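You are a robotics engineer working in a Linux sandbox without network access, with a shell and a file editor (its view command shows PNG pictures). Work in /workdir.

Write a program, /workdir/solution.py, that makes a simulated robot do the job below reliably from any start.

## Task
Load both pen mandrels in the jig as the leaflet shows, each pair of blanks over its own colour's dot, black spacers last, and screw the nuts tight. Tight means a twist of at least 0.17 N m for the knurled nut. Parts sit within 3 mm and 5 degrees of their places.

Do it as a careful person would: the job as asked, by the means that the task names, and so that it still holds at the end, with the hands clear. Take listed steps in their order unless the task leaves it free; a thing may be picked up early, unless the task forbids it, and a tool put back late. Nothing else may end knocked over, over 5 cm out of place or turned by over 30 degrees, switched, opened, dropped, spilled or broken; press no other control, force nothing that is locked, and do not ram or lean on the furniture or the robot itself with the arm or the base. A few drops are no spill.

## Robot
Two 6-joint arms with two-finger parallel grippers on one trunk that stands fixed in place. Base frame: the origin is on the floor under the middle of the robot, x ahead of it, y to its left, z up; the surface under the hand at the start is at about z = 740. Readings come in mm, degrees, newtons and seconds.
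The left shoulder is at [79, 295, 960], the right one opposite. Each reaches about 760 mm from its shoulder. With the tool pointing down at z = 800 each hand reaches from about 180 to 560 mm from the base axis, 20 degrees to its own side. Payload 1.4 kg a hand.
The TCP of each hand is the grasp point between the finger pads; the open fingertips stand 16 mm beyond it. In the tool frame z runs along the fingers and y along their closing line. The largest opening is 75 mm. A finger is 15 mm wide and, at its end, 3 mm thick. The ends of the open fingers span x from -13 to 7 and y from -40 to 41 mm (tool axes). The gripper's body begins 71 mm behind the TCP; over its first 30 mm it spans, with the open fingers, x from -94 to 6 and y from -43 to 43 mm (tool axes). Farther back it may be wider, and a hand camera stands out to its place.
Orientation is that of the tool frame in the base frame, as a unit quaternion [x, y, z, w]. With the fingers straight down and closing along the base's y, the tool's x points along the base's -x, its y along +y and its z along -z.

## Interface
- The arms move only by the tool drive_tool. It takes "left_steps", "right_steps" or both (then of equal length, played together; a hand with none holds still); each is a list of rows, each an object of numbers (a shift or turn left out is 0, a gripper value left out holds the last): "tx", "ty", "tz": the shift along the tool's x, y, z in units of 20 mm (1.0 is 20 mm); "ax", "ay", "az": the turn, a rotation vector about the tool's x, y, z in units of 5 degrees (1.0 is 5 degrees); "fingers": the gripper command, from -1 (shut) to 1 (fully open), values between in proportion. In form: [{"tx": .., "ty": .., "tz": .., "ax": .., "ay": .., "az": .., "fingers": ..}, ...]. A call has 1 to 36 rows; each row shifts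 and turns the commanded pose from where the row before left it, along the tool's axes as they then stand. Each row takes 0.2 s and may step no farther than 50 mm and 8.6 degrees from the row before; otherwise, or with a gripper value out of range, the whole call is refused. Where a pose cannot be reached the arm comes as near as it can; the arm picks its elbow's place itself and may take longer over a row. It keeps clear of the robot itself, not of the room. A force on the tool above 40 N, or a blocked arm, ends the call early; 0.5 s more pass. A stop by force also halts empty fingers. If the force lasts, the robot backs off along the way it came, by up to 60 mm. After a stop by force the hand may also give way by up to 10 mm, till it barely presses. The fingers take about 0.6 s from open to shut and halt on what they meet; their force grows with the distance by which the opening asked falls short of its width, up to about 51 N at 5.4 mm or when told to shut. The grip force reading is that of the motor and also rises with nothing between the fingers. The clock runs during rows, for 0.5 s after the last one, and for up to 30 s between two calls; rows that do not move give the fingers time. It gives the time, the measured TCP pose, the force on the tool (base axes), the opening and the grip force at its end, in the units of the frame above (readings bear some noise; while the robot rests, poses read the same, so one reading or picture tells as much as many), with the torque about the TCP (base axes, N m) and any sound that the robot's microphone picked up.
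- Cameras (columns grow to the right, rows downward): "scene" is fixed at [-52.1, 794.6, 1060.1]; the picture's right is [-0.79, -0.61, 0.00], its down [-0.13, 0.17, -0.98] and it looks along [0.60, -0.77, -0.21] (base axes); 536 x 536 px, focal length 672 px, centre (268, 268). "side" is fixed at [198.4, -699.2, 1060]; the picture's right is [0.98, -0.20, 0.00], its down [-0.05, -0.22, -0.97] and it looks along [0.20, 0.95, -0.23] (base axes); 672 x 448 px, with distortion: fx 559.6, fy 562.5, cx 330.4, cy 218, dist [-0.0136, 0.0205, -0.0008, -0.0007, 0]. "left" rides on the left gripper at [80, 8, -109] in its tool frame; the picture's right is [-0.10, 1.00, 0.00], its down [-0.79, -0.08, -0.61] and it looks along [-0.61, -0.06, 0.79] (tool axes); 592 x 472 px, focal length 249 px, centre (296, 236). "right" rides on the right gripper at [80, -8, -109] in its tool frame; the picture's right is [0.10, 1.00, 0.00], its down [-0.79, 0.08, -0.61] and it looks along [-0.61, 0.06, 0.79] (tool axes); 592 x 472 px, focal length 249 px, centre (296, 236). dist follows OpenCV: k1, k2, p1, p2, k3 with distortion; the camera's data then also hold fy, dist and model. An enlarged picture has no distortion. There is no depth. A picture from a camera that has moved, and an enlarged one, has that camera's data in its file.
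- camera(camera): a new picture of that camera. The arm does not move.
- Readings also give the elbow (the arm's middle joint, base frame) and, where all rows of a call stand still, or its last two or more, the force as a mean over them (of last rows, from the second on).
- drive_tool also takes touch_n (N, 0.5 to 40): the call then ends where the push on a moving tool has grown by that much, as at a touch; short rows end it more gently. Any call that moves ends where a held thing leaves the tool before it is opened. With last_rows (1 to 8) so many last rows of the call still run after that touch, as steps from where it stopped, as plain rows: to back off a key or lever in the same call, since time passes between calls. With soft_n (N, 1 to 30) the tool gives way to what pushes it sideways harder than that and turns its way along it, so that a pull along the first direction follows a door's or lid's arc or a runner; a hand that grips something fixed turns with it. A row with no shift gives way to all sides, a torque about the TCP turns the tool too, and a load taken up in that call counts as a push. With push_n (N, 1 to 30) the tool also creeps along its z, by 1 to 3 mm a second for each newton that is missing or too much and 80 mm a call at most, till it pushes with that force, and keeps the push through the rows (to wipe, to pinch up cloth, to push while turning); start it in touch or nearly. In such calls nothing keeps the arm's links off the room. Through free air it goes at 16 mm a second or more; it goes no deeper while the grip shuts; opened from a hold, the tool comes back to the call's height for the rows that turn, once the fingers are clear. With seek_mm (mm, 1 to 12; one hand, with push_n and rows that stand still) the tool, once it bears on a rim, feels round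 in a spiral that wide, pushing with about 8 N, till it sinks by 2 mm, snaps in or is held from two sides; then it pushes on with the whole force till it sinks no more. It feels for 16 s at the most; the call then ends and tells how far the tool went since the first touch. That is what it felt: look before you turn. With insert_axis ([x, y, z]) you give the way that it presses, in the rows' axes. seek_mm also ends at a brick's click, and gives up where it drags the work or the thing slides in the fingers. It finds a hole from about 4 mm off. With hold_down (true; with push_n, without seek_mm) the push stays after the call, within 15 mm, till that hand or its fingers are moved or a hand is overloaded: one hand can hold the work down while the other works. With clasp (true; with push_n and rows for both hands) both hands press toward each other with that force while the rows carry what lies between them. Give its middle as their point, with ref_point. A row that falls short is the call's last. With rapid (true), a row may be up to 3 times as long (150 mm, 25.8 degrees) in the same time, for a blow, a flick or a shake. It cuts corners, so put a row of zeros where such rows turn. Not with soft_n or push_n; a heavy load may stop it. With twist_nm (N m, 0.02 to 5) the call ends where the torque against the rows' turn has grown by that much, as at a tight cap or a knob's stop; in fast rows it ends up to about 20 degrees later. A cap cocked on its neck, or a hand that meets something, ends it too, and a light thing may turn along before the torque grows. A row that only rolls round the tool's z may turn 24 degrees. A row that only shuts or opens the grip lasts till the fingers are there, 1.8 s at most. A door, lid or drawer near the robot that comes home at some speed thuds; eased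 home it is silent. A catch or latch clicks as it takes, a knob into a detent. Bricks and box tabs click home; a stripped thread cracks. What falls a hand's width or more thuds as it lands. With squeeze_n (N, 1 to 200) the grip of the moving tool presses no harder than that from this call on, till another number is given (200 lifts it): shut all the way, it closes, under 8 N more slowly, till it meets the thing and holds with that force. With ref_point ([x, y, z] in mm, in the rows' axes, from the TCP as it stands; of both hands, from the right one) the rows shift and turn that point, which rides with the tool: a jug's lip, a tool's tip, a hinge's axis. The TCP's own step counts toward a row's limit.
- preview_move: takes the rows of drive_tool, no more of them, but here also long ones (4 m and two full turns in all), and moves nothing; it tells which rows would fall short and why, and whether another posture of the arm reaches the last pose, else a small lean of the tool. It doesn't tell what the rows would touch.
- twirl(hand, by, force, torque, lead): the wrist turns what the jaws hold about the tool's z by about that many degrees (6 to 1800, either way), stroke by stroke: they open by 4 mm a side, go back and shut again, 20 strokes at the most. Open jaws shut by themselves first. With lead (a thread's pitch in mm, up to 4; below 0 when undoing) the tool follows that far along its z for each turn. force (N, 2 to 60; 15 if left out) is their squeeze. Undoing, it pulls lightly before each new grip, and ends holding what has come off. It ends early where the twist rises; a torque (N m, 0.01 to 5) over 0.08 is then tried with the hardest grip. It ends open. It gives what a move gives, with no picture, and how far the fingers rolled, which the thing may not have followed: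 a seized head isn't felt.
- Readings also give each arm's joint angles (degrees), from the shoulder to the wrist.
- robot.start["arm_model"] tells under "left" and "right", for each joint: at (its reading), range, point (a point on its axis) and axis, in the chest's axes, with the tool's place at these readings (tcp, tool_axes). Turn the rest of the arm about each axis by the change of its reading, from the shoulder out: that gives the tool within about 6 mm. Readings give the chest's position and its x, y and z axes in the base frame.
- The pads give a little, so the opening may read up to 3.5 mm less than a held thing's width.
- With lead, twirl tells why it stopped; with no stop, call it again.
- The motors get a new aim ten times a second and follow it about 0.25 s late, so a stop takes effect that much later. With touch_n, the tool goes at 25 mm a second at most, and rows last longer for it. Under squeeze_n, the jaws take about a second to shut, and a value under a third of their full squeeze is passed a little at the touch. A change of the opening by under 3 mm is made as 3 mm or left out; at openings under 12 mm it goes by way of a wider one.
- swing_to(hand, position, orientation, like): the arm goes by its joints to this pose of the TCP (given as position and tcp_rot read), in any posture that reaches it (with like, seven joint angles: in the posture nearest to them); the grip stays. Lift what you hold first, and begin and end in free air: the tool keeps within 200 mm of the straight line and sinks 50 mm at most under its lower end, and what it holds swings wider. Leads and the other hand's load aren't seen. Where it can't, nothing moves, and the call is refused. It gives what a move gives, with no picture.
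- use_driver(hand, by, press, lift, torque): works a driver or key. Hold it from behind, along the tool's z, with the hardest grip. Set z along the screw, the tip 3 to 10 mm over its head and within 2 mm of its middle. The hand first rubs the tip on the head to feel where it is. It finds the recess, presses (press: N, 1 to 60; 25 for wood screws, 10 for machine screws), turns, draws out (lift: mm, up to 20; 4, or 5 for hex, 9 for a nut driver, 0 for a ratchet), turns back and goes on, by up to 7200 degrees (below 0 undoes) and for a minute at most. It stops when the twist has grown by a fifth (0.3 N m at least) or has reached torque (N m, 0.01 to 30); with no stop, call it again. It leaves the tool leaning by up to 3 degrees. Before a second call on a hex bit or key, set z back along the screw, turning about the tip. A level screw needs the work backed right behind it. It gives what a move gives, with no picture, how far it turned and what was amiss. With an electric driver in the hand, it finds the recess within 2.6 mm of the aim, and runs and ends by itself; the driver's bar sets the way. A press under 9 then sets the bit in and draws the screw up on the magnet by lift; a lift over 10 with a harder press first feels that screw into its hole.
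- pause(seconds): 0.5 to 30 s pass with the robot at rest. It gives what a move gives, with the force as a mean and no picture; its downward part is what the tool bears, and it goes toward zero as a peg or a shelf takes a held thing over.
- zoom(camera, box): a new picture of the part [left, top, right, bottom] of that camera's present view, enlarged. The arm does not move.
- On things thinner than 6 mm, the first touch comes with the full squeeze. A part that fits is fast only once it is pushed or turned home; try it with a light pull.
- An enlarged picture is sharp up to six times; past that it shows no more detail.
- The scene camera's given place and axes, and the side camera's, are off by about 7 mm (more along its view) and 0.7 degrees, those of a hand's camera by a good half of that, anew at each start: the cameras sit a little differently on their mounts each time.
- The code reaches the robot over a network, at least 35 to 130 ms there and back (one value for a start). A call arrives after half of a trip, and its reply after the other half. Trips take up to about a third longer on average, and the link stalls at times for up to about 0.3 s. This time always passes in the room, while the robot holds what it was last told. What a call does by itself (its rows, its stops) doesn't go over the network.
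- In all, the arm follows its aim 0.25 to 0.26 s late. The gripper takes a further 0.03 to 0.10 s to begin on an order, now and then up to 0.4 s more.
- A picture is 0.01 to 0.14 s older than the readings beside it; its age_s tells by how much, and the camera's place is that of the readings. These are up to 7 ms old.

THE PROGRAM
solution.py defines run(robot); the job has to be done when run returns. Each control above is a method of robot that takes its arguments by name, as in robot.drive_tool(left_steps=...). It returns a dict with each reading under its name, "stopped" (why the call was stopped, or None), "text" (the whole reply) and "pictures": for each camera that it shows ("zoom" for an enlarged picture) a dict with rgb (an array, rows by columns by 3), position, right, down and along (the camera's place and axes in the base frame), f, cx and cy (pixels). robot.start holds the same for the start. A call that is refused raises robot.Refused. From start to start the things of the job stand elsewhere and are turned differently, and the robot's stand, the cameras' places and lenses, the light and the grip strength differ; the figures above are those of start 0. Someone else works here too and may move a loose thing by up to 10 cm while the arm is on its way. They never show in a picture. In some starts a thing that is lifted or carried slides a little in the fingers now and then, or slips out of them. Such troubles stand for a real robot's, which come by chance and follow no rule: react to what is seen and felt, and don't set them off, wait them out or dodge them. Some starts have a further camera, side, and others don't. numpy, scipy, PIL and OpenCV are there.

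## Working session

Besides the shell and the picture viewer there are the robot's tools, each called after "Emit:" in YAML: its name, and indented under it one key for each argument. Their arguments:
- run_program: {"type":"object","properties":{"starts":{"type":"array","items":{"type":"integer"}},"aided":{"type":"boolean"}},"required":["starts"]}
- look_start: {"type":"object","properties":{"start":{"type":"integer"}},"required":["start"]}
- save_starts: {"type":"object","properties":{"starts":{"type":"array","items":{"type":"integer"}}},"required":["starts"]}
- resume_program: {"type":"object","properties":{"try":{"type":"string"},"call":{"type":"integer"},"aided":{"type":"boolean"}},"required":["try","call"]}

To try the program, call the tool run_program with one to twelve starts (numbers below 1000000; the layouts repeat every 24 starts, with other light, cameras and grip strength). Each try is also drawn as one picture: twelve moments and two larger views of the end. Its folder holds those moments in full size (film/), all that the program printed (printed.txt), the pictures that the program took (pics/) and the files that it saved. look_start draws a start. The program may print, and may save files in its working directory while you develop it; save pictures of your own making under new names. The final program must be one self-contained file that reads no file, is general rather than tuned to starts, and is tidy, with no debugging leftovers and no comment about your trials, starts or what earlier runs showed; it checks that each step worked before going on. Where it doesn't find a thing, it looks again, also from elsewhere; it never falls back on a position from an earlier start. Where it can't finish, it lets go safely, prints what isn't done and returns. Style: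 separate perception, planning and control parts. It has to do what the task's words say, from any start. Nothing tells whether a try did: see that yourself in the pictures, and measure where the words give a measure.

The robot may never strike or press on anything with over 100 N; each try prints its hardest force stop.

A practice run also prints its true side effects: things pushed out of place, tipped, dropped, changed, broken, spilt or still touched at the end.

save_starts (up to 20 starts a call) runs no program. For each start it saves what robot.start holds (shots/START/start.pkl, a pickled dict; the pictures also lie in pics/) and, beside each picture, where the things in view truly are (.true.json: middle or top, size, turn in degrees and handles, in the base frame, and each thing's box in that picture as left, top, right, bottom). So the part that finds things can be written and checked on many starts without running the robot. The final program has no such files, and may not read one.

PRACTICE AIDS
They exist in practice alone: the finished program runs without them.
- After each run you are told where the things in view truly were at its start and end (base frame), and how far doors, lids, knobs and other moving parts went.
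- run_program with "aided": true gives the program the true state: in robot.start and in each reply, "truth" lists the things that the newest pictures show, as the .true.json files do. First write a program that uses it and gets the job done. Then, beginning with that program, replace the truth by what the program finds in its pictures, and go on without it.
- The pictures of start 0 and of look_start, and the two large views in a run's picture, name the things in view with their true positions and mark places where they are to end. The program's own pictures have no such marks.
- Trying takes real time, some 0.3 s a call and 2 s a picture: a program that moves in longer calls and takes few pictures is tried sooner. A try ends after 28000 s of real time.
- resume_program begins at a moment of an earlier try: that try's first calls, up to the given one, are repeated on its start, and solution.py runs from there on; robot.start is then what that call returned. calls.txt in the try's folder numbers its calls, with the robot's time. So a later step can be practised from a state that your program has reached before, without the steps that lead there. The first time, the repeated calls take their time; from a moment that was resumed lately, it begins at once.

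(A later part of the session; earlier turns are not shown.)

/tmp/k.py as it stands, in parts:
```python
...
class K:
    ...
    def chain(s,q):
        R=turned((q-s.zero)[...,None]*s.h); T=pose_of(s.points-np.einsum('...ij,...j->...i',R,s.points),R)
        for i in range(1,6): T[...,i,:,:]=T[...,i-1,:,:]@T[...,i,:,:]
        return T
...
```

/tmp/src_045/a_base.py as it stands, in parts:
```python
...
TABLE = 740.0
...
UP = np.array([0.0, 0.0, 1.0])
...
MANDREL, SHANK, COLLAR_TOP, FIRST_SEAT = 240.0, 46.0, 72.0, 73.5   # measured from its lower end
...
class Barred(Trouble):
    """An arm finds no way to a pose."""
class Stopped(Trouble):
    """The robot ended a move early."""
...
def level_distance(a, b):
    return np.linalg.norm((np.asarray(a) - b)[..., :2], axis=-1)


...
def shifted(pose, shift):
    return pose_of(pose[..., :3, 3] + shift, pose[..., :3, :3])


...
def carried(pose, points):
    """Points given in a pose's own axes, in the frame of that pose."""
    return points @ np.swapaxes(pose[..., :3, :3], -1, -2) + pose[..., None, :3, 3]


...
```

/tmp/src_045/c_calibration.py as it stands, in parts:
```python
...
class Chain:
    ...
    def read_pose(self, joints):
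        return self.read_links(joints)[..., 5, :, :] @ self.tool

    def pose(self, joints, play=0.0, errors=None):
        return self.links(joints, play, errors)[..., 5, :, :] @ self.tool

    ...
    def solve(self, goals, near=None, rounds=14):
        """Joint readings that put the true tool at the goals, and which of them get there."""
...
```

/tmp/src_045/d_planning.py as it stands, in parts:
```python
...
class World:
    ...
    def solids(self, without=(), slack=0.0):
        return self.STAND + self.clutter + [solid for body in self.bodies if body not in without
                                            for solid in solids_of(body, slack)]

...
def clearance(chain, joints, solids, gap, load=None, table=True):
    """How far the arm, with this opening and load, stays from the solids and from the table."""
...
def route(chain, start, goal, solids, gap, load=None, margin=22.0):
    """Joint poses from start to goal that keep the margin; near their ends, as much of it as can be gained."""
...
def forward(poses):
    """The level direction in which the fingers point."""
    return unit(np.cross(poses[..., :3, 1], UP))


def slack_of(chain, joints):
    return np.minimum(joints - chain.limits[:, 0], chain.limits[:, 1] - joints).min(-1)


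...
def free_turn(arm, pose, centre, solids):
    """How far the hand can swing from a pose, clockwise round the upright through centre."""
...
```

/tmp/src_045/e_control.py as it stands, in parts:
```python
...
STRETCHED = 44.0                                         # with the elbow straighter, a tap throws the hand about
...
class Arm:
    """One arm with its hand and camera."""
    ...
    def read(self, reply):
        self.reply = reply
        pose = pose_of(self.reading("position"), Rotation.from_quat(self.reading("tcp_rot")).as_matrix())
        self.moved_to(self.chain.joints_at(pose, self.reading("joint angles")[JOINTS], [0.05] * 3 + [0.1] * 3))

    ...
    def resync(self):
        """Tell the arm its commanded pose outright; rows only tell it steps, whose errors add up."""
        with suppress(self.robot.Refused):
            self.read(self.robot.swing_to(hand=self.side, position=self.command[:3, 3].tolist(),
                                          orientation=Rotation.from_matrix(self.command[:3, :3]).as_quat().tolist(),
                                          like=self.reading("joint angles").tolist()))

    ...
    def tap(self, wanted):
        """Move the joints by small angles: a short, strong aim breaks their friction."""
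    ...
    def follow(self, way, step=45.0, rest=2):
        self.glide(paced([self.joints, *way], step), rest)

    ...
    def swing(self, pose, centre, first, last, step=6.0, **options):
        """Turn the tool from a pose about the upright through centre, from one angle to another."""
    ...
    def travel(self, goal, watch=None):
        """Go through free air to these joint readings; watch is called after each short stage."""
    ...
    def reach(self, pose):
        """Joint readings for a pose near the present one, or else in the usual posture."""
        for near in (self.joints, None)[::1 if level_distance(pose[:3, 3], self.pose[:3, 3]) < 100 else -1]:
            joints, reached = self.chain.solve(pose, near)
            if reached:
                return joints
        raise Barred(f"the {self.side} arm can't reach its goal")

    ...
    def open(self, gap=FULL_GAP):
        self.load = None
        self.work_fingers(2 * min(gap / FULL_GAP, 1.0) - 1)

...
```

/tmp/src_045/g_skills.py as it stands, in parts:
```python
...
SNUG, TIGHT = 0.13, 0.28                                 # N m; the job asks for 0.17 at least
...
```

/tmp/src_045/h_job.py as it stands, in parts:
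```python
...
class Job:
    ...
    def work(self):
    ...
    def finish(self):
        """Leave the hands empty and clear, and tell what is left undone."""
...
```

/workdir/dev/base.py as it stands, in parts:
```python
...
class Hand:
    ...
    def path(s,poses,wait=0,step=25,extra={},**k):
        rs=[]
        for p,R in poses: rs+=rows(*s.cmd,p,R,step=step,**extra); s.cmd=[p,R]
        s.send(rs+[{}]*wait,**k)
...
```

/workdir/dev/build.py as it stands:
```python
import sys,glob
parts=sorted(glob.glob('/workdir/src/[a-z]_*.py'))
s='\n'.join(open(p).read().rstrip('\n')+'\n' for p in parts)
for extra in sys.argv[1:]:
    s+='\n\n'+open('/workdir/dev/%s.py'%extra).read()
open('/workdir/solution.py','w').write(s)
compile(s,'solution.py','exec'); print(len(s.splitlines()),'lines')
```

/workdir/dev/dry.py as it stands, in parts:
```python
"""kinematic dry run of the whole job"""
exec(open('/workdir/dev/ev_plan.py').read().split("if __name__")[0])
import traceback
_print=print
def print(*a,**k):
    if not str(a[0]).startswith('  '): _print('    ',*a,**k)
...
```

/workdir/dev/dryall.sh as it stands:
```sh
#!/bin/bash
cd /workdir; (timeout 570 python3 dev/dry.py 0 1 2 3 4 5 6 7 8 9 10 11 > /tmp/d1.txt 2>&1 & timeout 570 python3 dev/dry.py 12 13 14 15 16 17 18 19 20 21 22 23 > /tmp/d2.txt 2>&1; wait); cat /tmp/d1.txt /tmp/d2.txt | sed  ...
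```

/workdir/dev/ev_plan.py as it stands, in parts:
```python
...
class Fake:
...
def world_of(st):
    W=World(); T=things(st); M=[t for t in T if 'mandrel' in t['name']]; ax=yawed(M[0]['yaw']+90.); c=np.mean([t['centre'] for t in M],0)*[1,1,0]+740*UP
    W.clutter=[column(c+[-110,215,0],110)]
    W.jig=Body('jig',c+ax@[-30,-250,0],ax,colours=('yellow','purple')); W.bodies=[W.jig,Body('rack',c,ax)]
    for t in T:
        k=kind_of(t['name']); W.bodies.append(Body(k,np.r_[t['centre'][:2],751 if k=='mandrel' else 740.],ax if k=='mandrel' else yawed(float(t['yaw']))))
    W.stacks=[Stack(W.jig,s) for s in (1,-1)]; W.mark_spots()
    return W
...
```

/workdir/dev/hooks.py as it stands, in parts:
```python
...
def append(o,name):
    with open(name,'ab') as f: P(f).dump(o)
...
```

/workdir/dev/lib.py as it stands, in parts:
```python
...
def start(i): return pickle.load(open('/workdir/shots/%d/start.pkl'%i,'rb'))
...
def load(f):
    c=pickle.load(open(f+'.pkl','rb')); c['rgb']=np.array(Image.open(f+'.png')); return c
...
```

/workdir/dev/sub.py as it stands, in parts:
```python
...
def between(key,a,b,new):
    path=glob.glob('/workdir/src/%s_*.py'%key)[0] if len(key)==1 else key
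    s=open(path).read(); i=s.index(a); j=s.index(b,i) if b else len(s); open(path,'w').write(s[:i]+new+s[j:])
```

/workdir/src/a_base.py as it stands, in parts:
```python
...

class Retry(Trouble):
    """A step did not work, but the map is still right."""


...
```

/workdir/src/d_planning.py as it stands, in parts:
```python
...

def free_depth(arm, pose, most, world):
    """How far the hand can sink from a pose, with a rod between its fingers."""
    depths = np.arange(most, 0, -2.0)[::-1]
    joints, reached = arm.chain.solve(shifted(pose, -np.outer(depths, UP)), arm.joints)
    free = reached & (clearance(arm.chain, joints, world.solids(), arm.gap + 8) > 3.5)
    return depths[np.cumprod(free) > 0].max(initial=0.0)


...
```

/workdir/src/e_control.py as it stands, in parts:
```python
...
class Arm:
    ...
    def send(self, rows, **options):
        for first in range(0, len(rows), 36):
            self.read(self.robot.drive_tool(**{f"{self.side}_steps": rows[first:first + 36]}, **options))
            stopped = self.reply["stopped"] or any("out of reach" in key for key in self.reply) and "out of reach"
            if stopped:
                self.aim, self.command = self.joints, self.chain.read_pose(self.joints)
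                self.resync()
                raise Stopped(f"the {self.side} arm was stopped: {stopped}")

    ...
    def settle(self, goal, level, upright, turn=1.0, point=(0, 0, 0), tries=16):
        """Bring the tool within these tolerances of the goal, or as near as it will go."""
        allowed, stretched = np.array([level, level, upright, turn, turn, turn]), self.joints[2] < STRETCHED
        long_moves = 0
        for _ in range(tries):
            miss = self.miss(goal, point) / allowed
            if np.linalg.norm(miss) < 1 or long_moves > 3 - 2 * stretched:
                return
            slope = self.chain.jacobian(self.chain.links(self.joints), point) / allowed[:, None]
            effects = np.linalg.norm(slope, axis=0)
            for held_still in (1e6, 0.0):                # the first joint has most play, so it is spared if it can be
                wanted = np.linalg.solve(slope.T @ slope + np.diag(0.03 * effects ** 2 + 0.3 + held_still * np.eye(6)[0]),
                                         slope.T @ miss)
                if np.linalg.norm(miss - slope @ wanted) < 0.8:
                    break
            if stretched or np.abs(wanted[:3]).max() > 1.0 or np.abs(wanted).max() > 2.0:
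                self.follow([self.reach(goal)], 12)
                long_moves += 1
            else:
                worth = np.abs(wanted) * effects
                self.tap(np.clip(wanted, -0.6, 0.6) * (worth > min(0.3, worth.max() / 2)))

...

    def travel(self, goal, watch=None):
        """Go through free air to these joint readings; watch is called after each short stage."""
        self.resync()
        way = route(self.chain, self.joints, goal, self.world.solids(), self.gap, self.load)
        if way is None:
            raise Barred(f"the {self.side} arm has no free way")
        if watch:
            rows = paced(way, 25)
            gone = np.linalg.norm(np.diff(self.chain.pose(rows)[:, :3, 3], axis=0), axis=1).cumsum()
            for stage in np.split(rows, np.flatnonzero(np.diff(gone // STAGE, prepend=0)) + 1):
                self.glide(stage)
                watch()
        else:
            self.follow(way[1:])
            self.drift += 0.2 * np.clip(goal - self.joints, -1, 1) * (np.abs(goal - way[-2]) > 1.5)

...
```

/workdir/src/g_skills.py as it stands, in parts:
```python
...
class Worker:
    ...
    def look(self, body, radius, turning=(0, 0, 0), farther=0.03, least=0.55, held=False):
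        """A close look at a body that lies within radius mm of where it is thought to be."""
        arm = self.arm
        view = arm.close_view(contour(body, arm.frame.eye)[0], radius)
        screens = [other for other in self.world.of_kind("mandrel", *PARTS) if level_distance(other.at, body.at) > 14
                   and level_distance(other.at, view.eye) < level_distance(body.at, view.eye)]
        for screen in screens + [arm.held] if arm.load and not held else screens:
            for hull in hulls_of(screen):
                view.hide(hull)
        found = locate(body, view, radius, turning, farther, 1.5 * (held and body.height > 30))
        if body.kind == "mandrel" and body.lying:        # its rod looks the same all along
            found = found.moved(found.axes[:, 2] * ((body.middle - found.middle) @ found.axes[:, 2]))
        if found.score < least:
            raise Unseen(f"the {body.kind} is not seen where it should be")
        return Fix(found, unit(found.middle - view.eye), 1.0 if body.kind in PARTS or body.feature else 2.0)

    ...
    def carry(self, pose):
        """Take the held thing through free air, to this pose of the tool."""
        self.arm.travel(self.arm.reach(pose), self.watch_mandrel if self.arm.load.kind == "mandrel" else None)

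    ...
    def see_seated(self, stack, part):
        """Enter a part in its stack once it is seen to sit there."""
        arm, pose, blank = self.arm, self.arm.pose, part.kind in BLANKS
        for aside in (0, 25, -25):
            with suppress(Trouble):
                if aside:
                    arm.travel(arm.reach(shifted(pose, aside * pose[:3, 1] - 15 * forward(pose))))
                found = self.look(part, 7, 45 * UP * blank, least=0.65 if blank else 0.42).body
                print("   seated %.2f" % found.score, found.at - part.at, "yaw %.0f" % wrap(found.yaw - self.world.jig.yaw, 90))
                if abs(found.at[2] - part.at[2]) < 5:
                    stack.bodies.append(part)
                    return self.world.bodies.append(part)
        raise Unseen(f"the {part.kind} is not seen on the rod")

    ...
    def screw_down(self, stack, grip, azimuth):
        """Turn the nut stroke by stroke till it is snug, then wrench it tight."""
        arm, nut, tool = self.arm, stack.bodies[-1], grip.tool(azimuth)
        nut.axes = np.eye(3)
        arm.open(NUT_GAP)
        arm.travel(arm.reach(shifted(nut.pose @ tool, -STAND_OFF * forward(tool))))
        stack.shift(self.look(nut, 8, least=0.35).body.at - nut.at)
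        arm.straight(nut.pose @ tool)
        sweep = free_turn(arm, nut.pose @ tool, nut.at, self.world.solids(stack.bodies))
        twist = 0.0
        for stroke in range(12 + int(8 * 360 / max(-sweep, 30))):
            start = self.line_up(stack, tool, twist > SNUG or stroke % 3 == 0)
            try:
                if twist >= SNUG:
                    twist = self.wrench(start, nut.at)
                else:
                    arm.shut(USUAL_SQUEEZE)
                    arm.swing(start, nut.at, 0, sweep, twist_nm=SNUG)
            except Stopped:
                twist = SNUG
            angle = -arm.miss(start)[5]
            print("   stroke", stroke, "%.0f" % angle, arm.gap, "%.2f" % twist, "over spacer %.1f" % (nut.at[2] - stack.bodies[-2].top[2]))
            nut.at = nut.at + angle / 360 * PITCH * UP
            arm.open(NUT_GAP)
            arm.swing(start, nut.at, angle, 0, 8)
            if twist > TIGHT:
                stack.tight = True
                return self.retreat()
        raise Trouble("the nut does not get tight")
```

```bash
cd /workdir; cp -r src /tmp/src_045b; cat > /tmp/e.py <<'E'
import sys; sys.path.insert(0,'/workdir/dev'); from sub import *
sub('a','''class Retry(Trouble):''','''class Short(Stopped, Barred):
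    """The robot found a pose to be out of its reach."""


class Retry(Trouble):''')
sub('e','''            stopped = self.reply["stopped"] or any("out of reach" in key for key in self.reply) and "out of reach"
            if stopped:
                self.aim, self.command = self.joints, self.chain.read_pose(self.joints)
                self.resync()
                raise Stopped(f"the {self.side} arm was stopped: {stopped}")''','''            stopped = self.reply["stopped"]
            if stopped or any("out of reach" in key for key in self.reply):
                self.aim, self.command = self.joints, self.chain.read_pose(self.joints)
                self.resync()
                raise Stopped(f"the {self.side} arm was stopped: {stopped}") if stopped else Short(f"the {self.side} arm fell short")''')
sub('e','''        allowed, stretched = np.array([level, level, upright, turn, turn, turn]), self.joints[2] < STRETCHED
        long_moves = 0''','''        allowed, gently = np.array([level, level, upright, turn, turn, turn]), self.joints[2] < STRETCHED
        long_moves = 0''')
sub('e','long_moves > 3 - 2 * stretched','long_moves > 3 - 2 * gently')
sub('e','''            if stretched or np.abs(wanted[:3]).max() > 1.0 or np.abs(wanted).max() > 2.0:
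                self.follow([self.reach(goal)], 12)
                long_moves += 1
            else:
                worth = np.abs(wanted) * effects
                self.tap(np.clip(wanted, -0.6, 0.6) * (worth > min(0.3, worth.max() / 2)))''','''            if gently or np.abs(wanted[:3]).max() > 1.0 or np.abs(wanted).max() > 2.0:
                self.follow([self.reach(goal)], 12)
                long_moves += 1
                continue
            worth = np.abs(wanted) * effects
            try:
                self.tap(np.clip(wanted, -0.6, 0.6) * (worth > min(0.3, worth.max() / 2)))
            except Short:                                # close to the robot's body, there is no room for taps
                gently = True''')
sub('g','''                    arm.travel(arm.reach(shifted(pose, aside * pose[:3, 1] - 15 * forward(pose))))''','''                    arm.travel(arm.reach(shifted(pose, aside * pose[:3, 1] + 20 * UP - 10 * forward(pose))))''')
sub('g','''        sweep = free_turn(arm, nut.pose @ tool, nut.at, self.world.solids(stack.bodies))
        twist = 0.0
        for stroke in range(12 + int(8 * 360 / max(-sweep, 30))):''','''        sweep = partial(free_turn, arm, solids=self.world.solids(stack.bodies))
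        twist = 0.0
        for stroke in range(12 + int(8 * 360 / max(-sweep(nut.pose @ tool, nut.at), 30))):''')
sub('g','arm.swing(start, nut.at, 0, sweep, twist_nm=SNUG)','arm.swing(start, nut.at, 0, sweep(start, nut.at), twist_nm=SNUG)')
E
python3 /tmp/e.py; grep -n "def solve" -A32 src/c_calibration.py
```

```text
91:    def solve(self, goals, near=None, rounds=14):
92-        """Joint readings that put the true tool at the goals, and which of them get there."""
93-        joints = np.zeros(goals.shape[:-2] + (6,)) + (self.guess(goals) if near is None else near)
94-        limits = np.minimum(self.limits[:, 0], joints), np.maximum(self.limits[:, 1], joints)
95-        for _ in range(rounds):
96-            links = self.links(joints)
97-            miss = difference(goals, links[..., 5, :, :] @ self.tool) * TURN_WEIGHT
98-            if np.abs(miss).max() < 0.01:
99-                break
100-            slope = self.jacobian(links) * TURN_WEIGHT[:, None]
101-            across = np.swapaxes(slope, -1, -2)
102-            step = np.linalg.solve(across @ slope + 0.01 * np.eye(6), across @ miss[..., None])[..., 0]
103-            step /= np.maximum(1, np.abs(step).max(-1, keepdims=True) / 25)
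104-            joints = np.clip(joints + step, *limits)
105-        return joints, np.abs(miss).max(-1) < 0.2
106-
107-    def guess(self, goals):
108-        wrists = carried(goals, np.array([[-43.0, 0, -165]]))[..., 0, :]
109-        swing = wrap(bearing(wrists - self.points[0]) - bearing(self.points[3] - self.points[0]))
110-        joints = np.zeros(swing.shape + (6,)) + [0, 25, 95, 20, 90, 0]
111-        joints[..., 0] = self.zero[0] + swing * self.hinges[0, 2]
112-        return joints
113-
114-    def joints_at(self, pose, joints, trust):
115-        """Joint readings, made finer by a read pose whose six figures are good to trust."""
116-        slope = self.jacobian(self.read_links(joints)) / np.c_[trust]
117-        miss = difference(pose, self.read_pose(joints)) / trust
118-        return joints + np.linalg.solve(slope.T @ slope + np.eye(6) / 0.1 ** 2, slope.T @ miss)
119-
120-
121-@dataclass(eq=False)
122-class Shot:
123-    """A wide view from a hand, with the parts found in it as (kind, pixel, score, yaw)."""
```

```bash
cd /workdir; cat > /tmp/e.py <<'E'
import sys; sys.path.insert(0,'/workdir/dev'); from sub import *
sub('d','''def free_depth(arm''','''def way_up(arm, world, pose):
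    """Joint poses by which a part crosses the table low, just over the others, and rises to this pose before the jig."""
    place, climb = arm.pose[:3, 3], carried(pose, arm.load.at[None])[0, 2] - TABLE - 80
    for back in (90, 115, 65) if pose[2, 3] - place[2] > climb - 40 else ():
        poses = shifted(pose, np.outer(np.linspace(-climb, 0, 6), UP) - back * forward(pose))
        joints, reached = arm.chain.solve(poses)
        if (level_distance(place, poses[0, :3, 3]) < level_distance(place, pose[:3, 3]) + 60 and reached.all()
                and slack_of(arm.chain, joints).min() > 3
                and clearance(arm.chain, joints, world.solids(), arm.gap, arm.load).min() > 24):
            return joints[[0, -1]]
    return ()


def free_depth(arm''')
sub('e','''    def travel(self, goal, watch=None):
        """Go through free air to these joint readings; watch is called after each short stage."""
        self.resync()
        way = route(self.chain, self.joints, goal, self.world.solids(), self.gap, self.load)
        if way is None:
            raise Barred(f"the {self.side} arm has no free way")
''','''    def travel(self, goal, via=(), watch=None):
        """Go through free air to these joint readings; watch is called after each short stage."""
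        self.resync()
        way = [self.joints]
        for stop in (*via, goal):
            leg = route(self.chain, way[-1], stop, self.world.solids(), self.gap, self.load)
            way += leg[1:] if leg else []
        if leg is None:
            raise Barred(f"the {self.side} arm has no free way")
''')
sub('g','''        self.arm.travel(self.arm.reach(pose), self.watch_mandrel if self.arm.load.kind == "mandrel" else None)''','''        arm = self.arm
        if arm.load.kind == "mandrel":
            arm.travel(arm.reach(pose), watch=self.watch_mandrel)
        else:
            arm.travel(arm.reach(pose), way_up(arm, self.world, pose) if pose[2, 3] > TABLE + MANDREL else ())''')
E
python3 /tmp/e.py; cat > /tmp/dry2.py <<'E'
exec(open('/workdir/dev/dry.py').read().split("if __name__")[0])
ST=[]; _g=Arm.glide; _wu=way_up; USE=int(sys.argv[1]); CUR=[0]
def way_up(*a):
    r=_wu(*a) if USE else (); CUR[0]=1+bool(len(r)); return r
def glide(s,way,*a,**k):
    if CUR[0]:
        z=s.chain.pose(np.array(way))[:,2,3]-TABLE; c=clearance(s.chain,np.array(way),s.world.solids(),s.gap,s.load)
        ST.append((CUR[0]-1,len(z),(z>150).sum(),z.max(),np.sort(c)[3],c[len(c)//3:].min())); CUR[0]=0
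    _g(s,way,*a,**k)
Arm.glide=glide
for st in map(int,sys.argv[2:]):
    RNG=np.random.default_rng(st); J=Job(Fake(start(st))); W=world_of(st); J.world.__dict__.update(W.__dict__); J.MOST_SETBACKS=3
    try: J.work(); J.finish()
    except Hopeless as e: print('FAILED',e)
S=np.array(ST); _print(USE,len(S),S.mean(0).round(2),'low only',S[S[:,0]>0].mean(0).round(1) if USE else '', 'max rows',S[:,1].max())
E
(python3 /tmp/dry2.py 0 0 1 2 3 4 5 6 7 > /tmp/a0.txt 2>&1 & python3 /tmp/dry2.py 1 0 1 2 3 4 5 6 7 > /tmp/a1.txt 2>&1; wait); cat /tmp/a0.txt /tmp/a1.txt
```

```text
Traceback (most recent call last):
  File "/tmp/dry2.py", line 1, in <module>
    exec(open('/workdir/dev/dry.py').read().split("if __name__")[0])
    ~~~~^^^^^^^^^^^^^^^^^^^^^^^^^^^^^^^^^^^^^^^^^^^^^^^^^^^^^^^^^^^^
  File "<string>", line 2
    exec(open('/workdir/dev/ev_plan.py').read().split("
                                                      ^
SyntaxError: unterminated string literal (detected at line 2)
Traceback (most recent call last):
  File "/tmp/dry2.py", line 1, in <module>
    exec(open('/workdir/dev/dry.py').read().split("if __name__")[0])
    ~~~~^^^^^^^^^^^^^^^^^^^^^^^^^^^^^^^^^^^^^^^^^^^^^^^^^^^^^^^^^^^^
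  File "<string>", line 2
    exec(open('/workdir/dev/ev_plan.py').read().split("
                                                      ^
SyntaxError: unterminated string literal (detected at line 2)
```

```bash
cd /workdir; sed -i '1s/.*/exec(open("\/workdir\/dev\/dry.py").read().rsplit("if __name__",1)[0])/' /tmp/dry2.py; (python3 /tmp/dry2.py 0 0 1 2 3 4 5 6 7 > /tmp/a0.txt 2>&1 & python3 /tmp/dry2.py 1 0 1 2 3 4 5 6 7 > /tmp/a1.txt 2>&1; wait); cat /tmp/a0.txt /tmp/a1.txt
```

```text
0 112 [  0.    31.47  21.77 317.35  30.26  23.99] low only  max rows 52.0
1 112 [  0.88  42.18  21.65 307.47  30.    24.28] low only [  1.   43.5  21.6 306.1  30.2  24.6] max rows 82.0
```

```bash
cd /workdir; cat > /tmp/e.py <<'E'
import sys; sys.path.insert(0,'/workdir/dev'); from sub import *
between('d','def way_up(','def free_depth(arm','')
sub('e','''    def travel(self, goal, via=(), watch=None):
        """Go through free air to these joint readings; watch is called after each short stage."""
        self.resync()
        way = [self.joints]
        for stop in (*via, goal):
            leg = route(self.chain, way[-1], stop, self.world.solids(), self.gap, self.load)
            way += leg[1:] if leg else []
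        if leg is None:
            raise Barred(f"the {self.side} arm has no free way")
''','''    def travel(self, goal, watch=None):
        """Go through free air to these joint readings; watch is called after each short stage."""
        self.resync()
        way = route(self.chain, self.joints, goal, self.world.solids(), self.gap, self.load)
        if way is None:
            raise Barred(f"the {self.side} arm has no free way")
''')
sub('g','''        arm = self.arm
        if arm.load.kind == "mandrel":
            arm.travel(arm.reach(pose), watch=self.watch_mandrel)
        else:
            arm.travel(arm.reach(pose), way_up(arm, self.world, pose) if pose[2, 3] > TABLE + MANDREL else ())''','''        self.arm.travel(self.arm.reach(pose), self.watch_mandrel if self.arm.load.kind == "mandrel" else None)''')
E
python3 /tmp/e.py; diff -r /tmp/src_045b src; bash dev/dryall.sh; python3 dev/build.py hooks x_full; cp -r src /tmp/src_046
```

```text
diff -r /tmp/src_045b/a_base.py src/a_base.py
70a71,74
> class Short(Stopped, Barred):
>     """The robot found a pose to be out of its reach."""
> 
> 
diff -r /tmp/src_045b/e_control.py src/e_control.py
106,107c106,107
<             stopped = self.reply["stopped"] or any("out of reach" in key for key in self.reply) and "out of reach"
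<             if stopped:
---
>             stopped = self.reply["stopped"]
>             if stopped or any("out of reach" in key for key in self.reply):
110c110
<                 raise Stopped(f"the {self.side} arm was stopped: {stopped}")
---
>                 raise Stopped(f"the {self.side} arm was stopped: {stopped}") if stopped else Short(f"the {self.side} arm fell short")
156c156
<         allowed, stretched = np.array([level, level, upright, turn, turn, turn]), self.joints[2] < STRETCHED
---
>         allowed, gently = np.array([level, level, upright, turn, turn, turn]), self.joints[2] < STRETCHED
160c160
<             if np.linalg.norm(miss) < 1 or long_moves > 3 - 2 * stretched:
---
>             if np.linalg.norm(miss) < 1 or long_moves > 3 - 2 * gently:
169c169
<             if stretched or np.abs(wanted[:3]).max() > 1.0 or np.abs(wanted).max() > 2.0:
---
>             if gently or np.abs(wanted[:3]).max() > 1.0 or np.abs(wanted).max() > 2.0:
172,173c172,174
<             else:
<                 worth = np.abs(wanted) * effects
---
>                 continue
>             worth = np.abs(wanted) * effects
>             try:
174a176,177
>             except Short:                                # close to the robot's body, there is no room for taps
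>                 gently = True
diff -r /tmp/src_045b/g_skills.py src/g_skills.py
402c402
<                     arm.travel(arm.reach(shifted(pose, aside * pose[:3, 1] - 15 * forward(pose))))
---
>                     arm.travel(arm.reach(shifted(pose, aside * pose[:3, 1] + 20 * UP - 10 * forward(pose))))
494c494
<         sweep = free_turn(arm, nut.pose @ tool, nut.at, self.world.solids(stack.bodies))
---
>         sweep = partial(free_turn, arm, solids=self.world.solids(stack.bodies))
496c496
<         for stroke in range(12 + int(8 * 360 / max(-sweep, 30))):
---
>         for stroke in range(12 + int(8 * 360 / max(-sweep(nut.pose @ tool, nut.at), 30))):
503c503
<                     arm.swing(start, nut.at, 0, sweep, twist_nm=SNUG)
---
>                     arm.swing(start, nut.at, 0, sweep(start, nut.at), twist_nm=SNUG)
0(1048) 1(1136) 2(1118) 3(1162) 4(1071) 5(1190) 6(1201) 7(1121) 8(1192) 9(1195) 10(1190) 11(1119) 12(1133) 13(1143) 14(1308) 15(1122) 16(1098) 17(1142) 18(1142) 19(1232) 20(1120) 21(1194) 22(1095) 23(1166) 3248 lines
```

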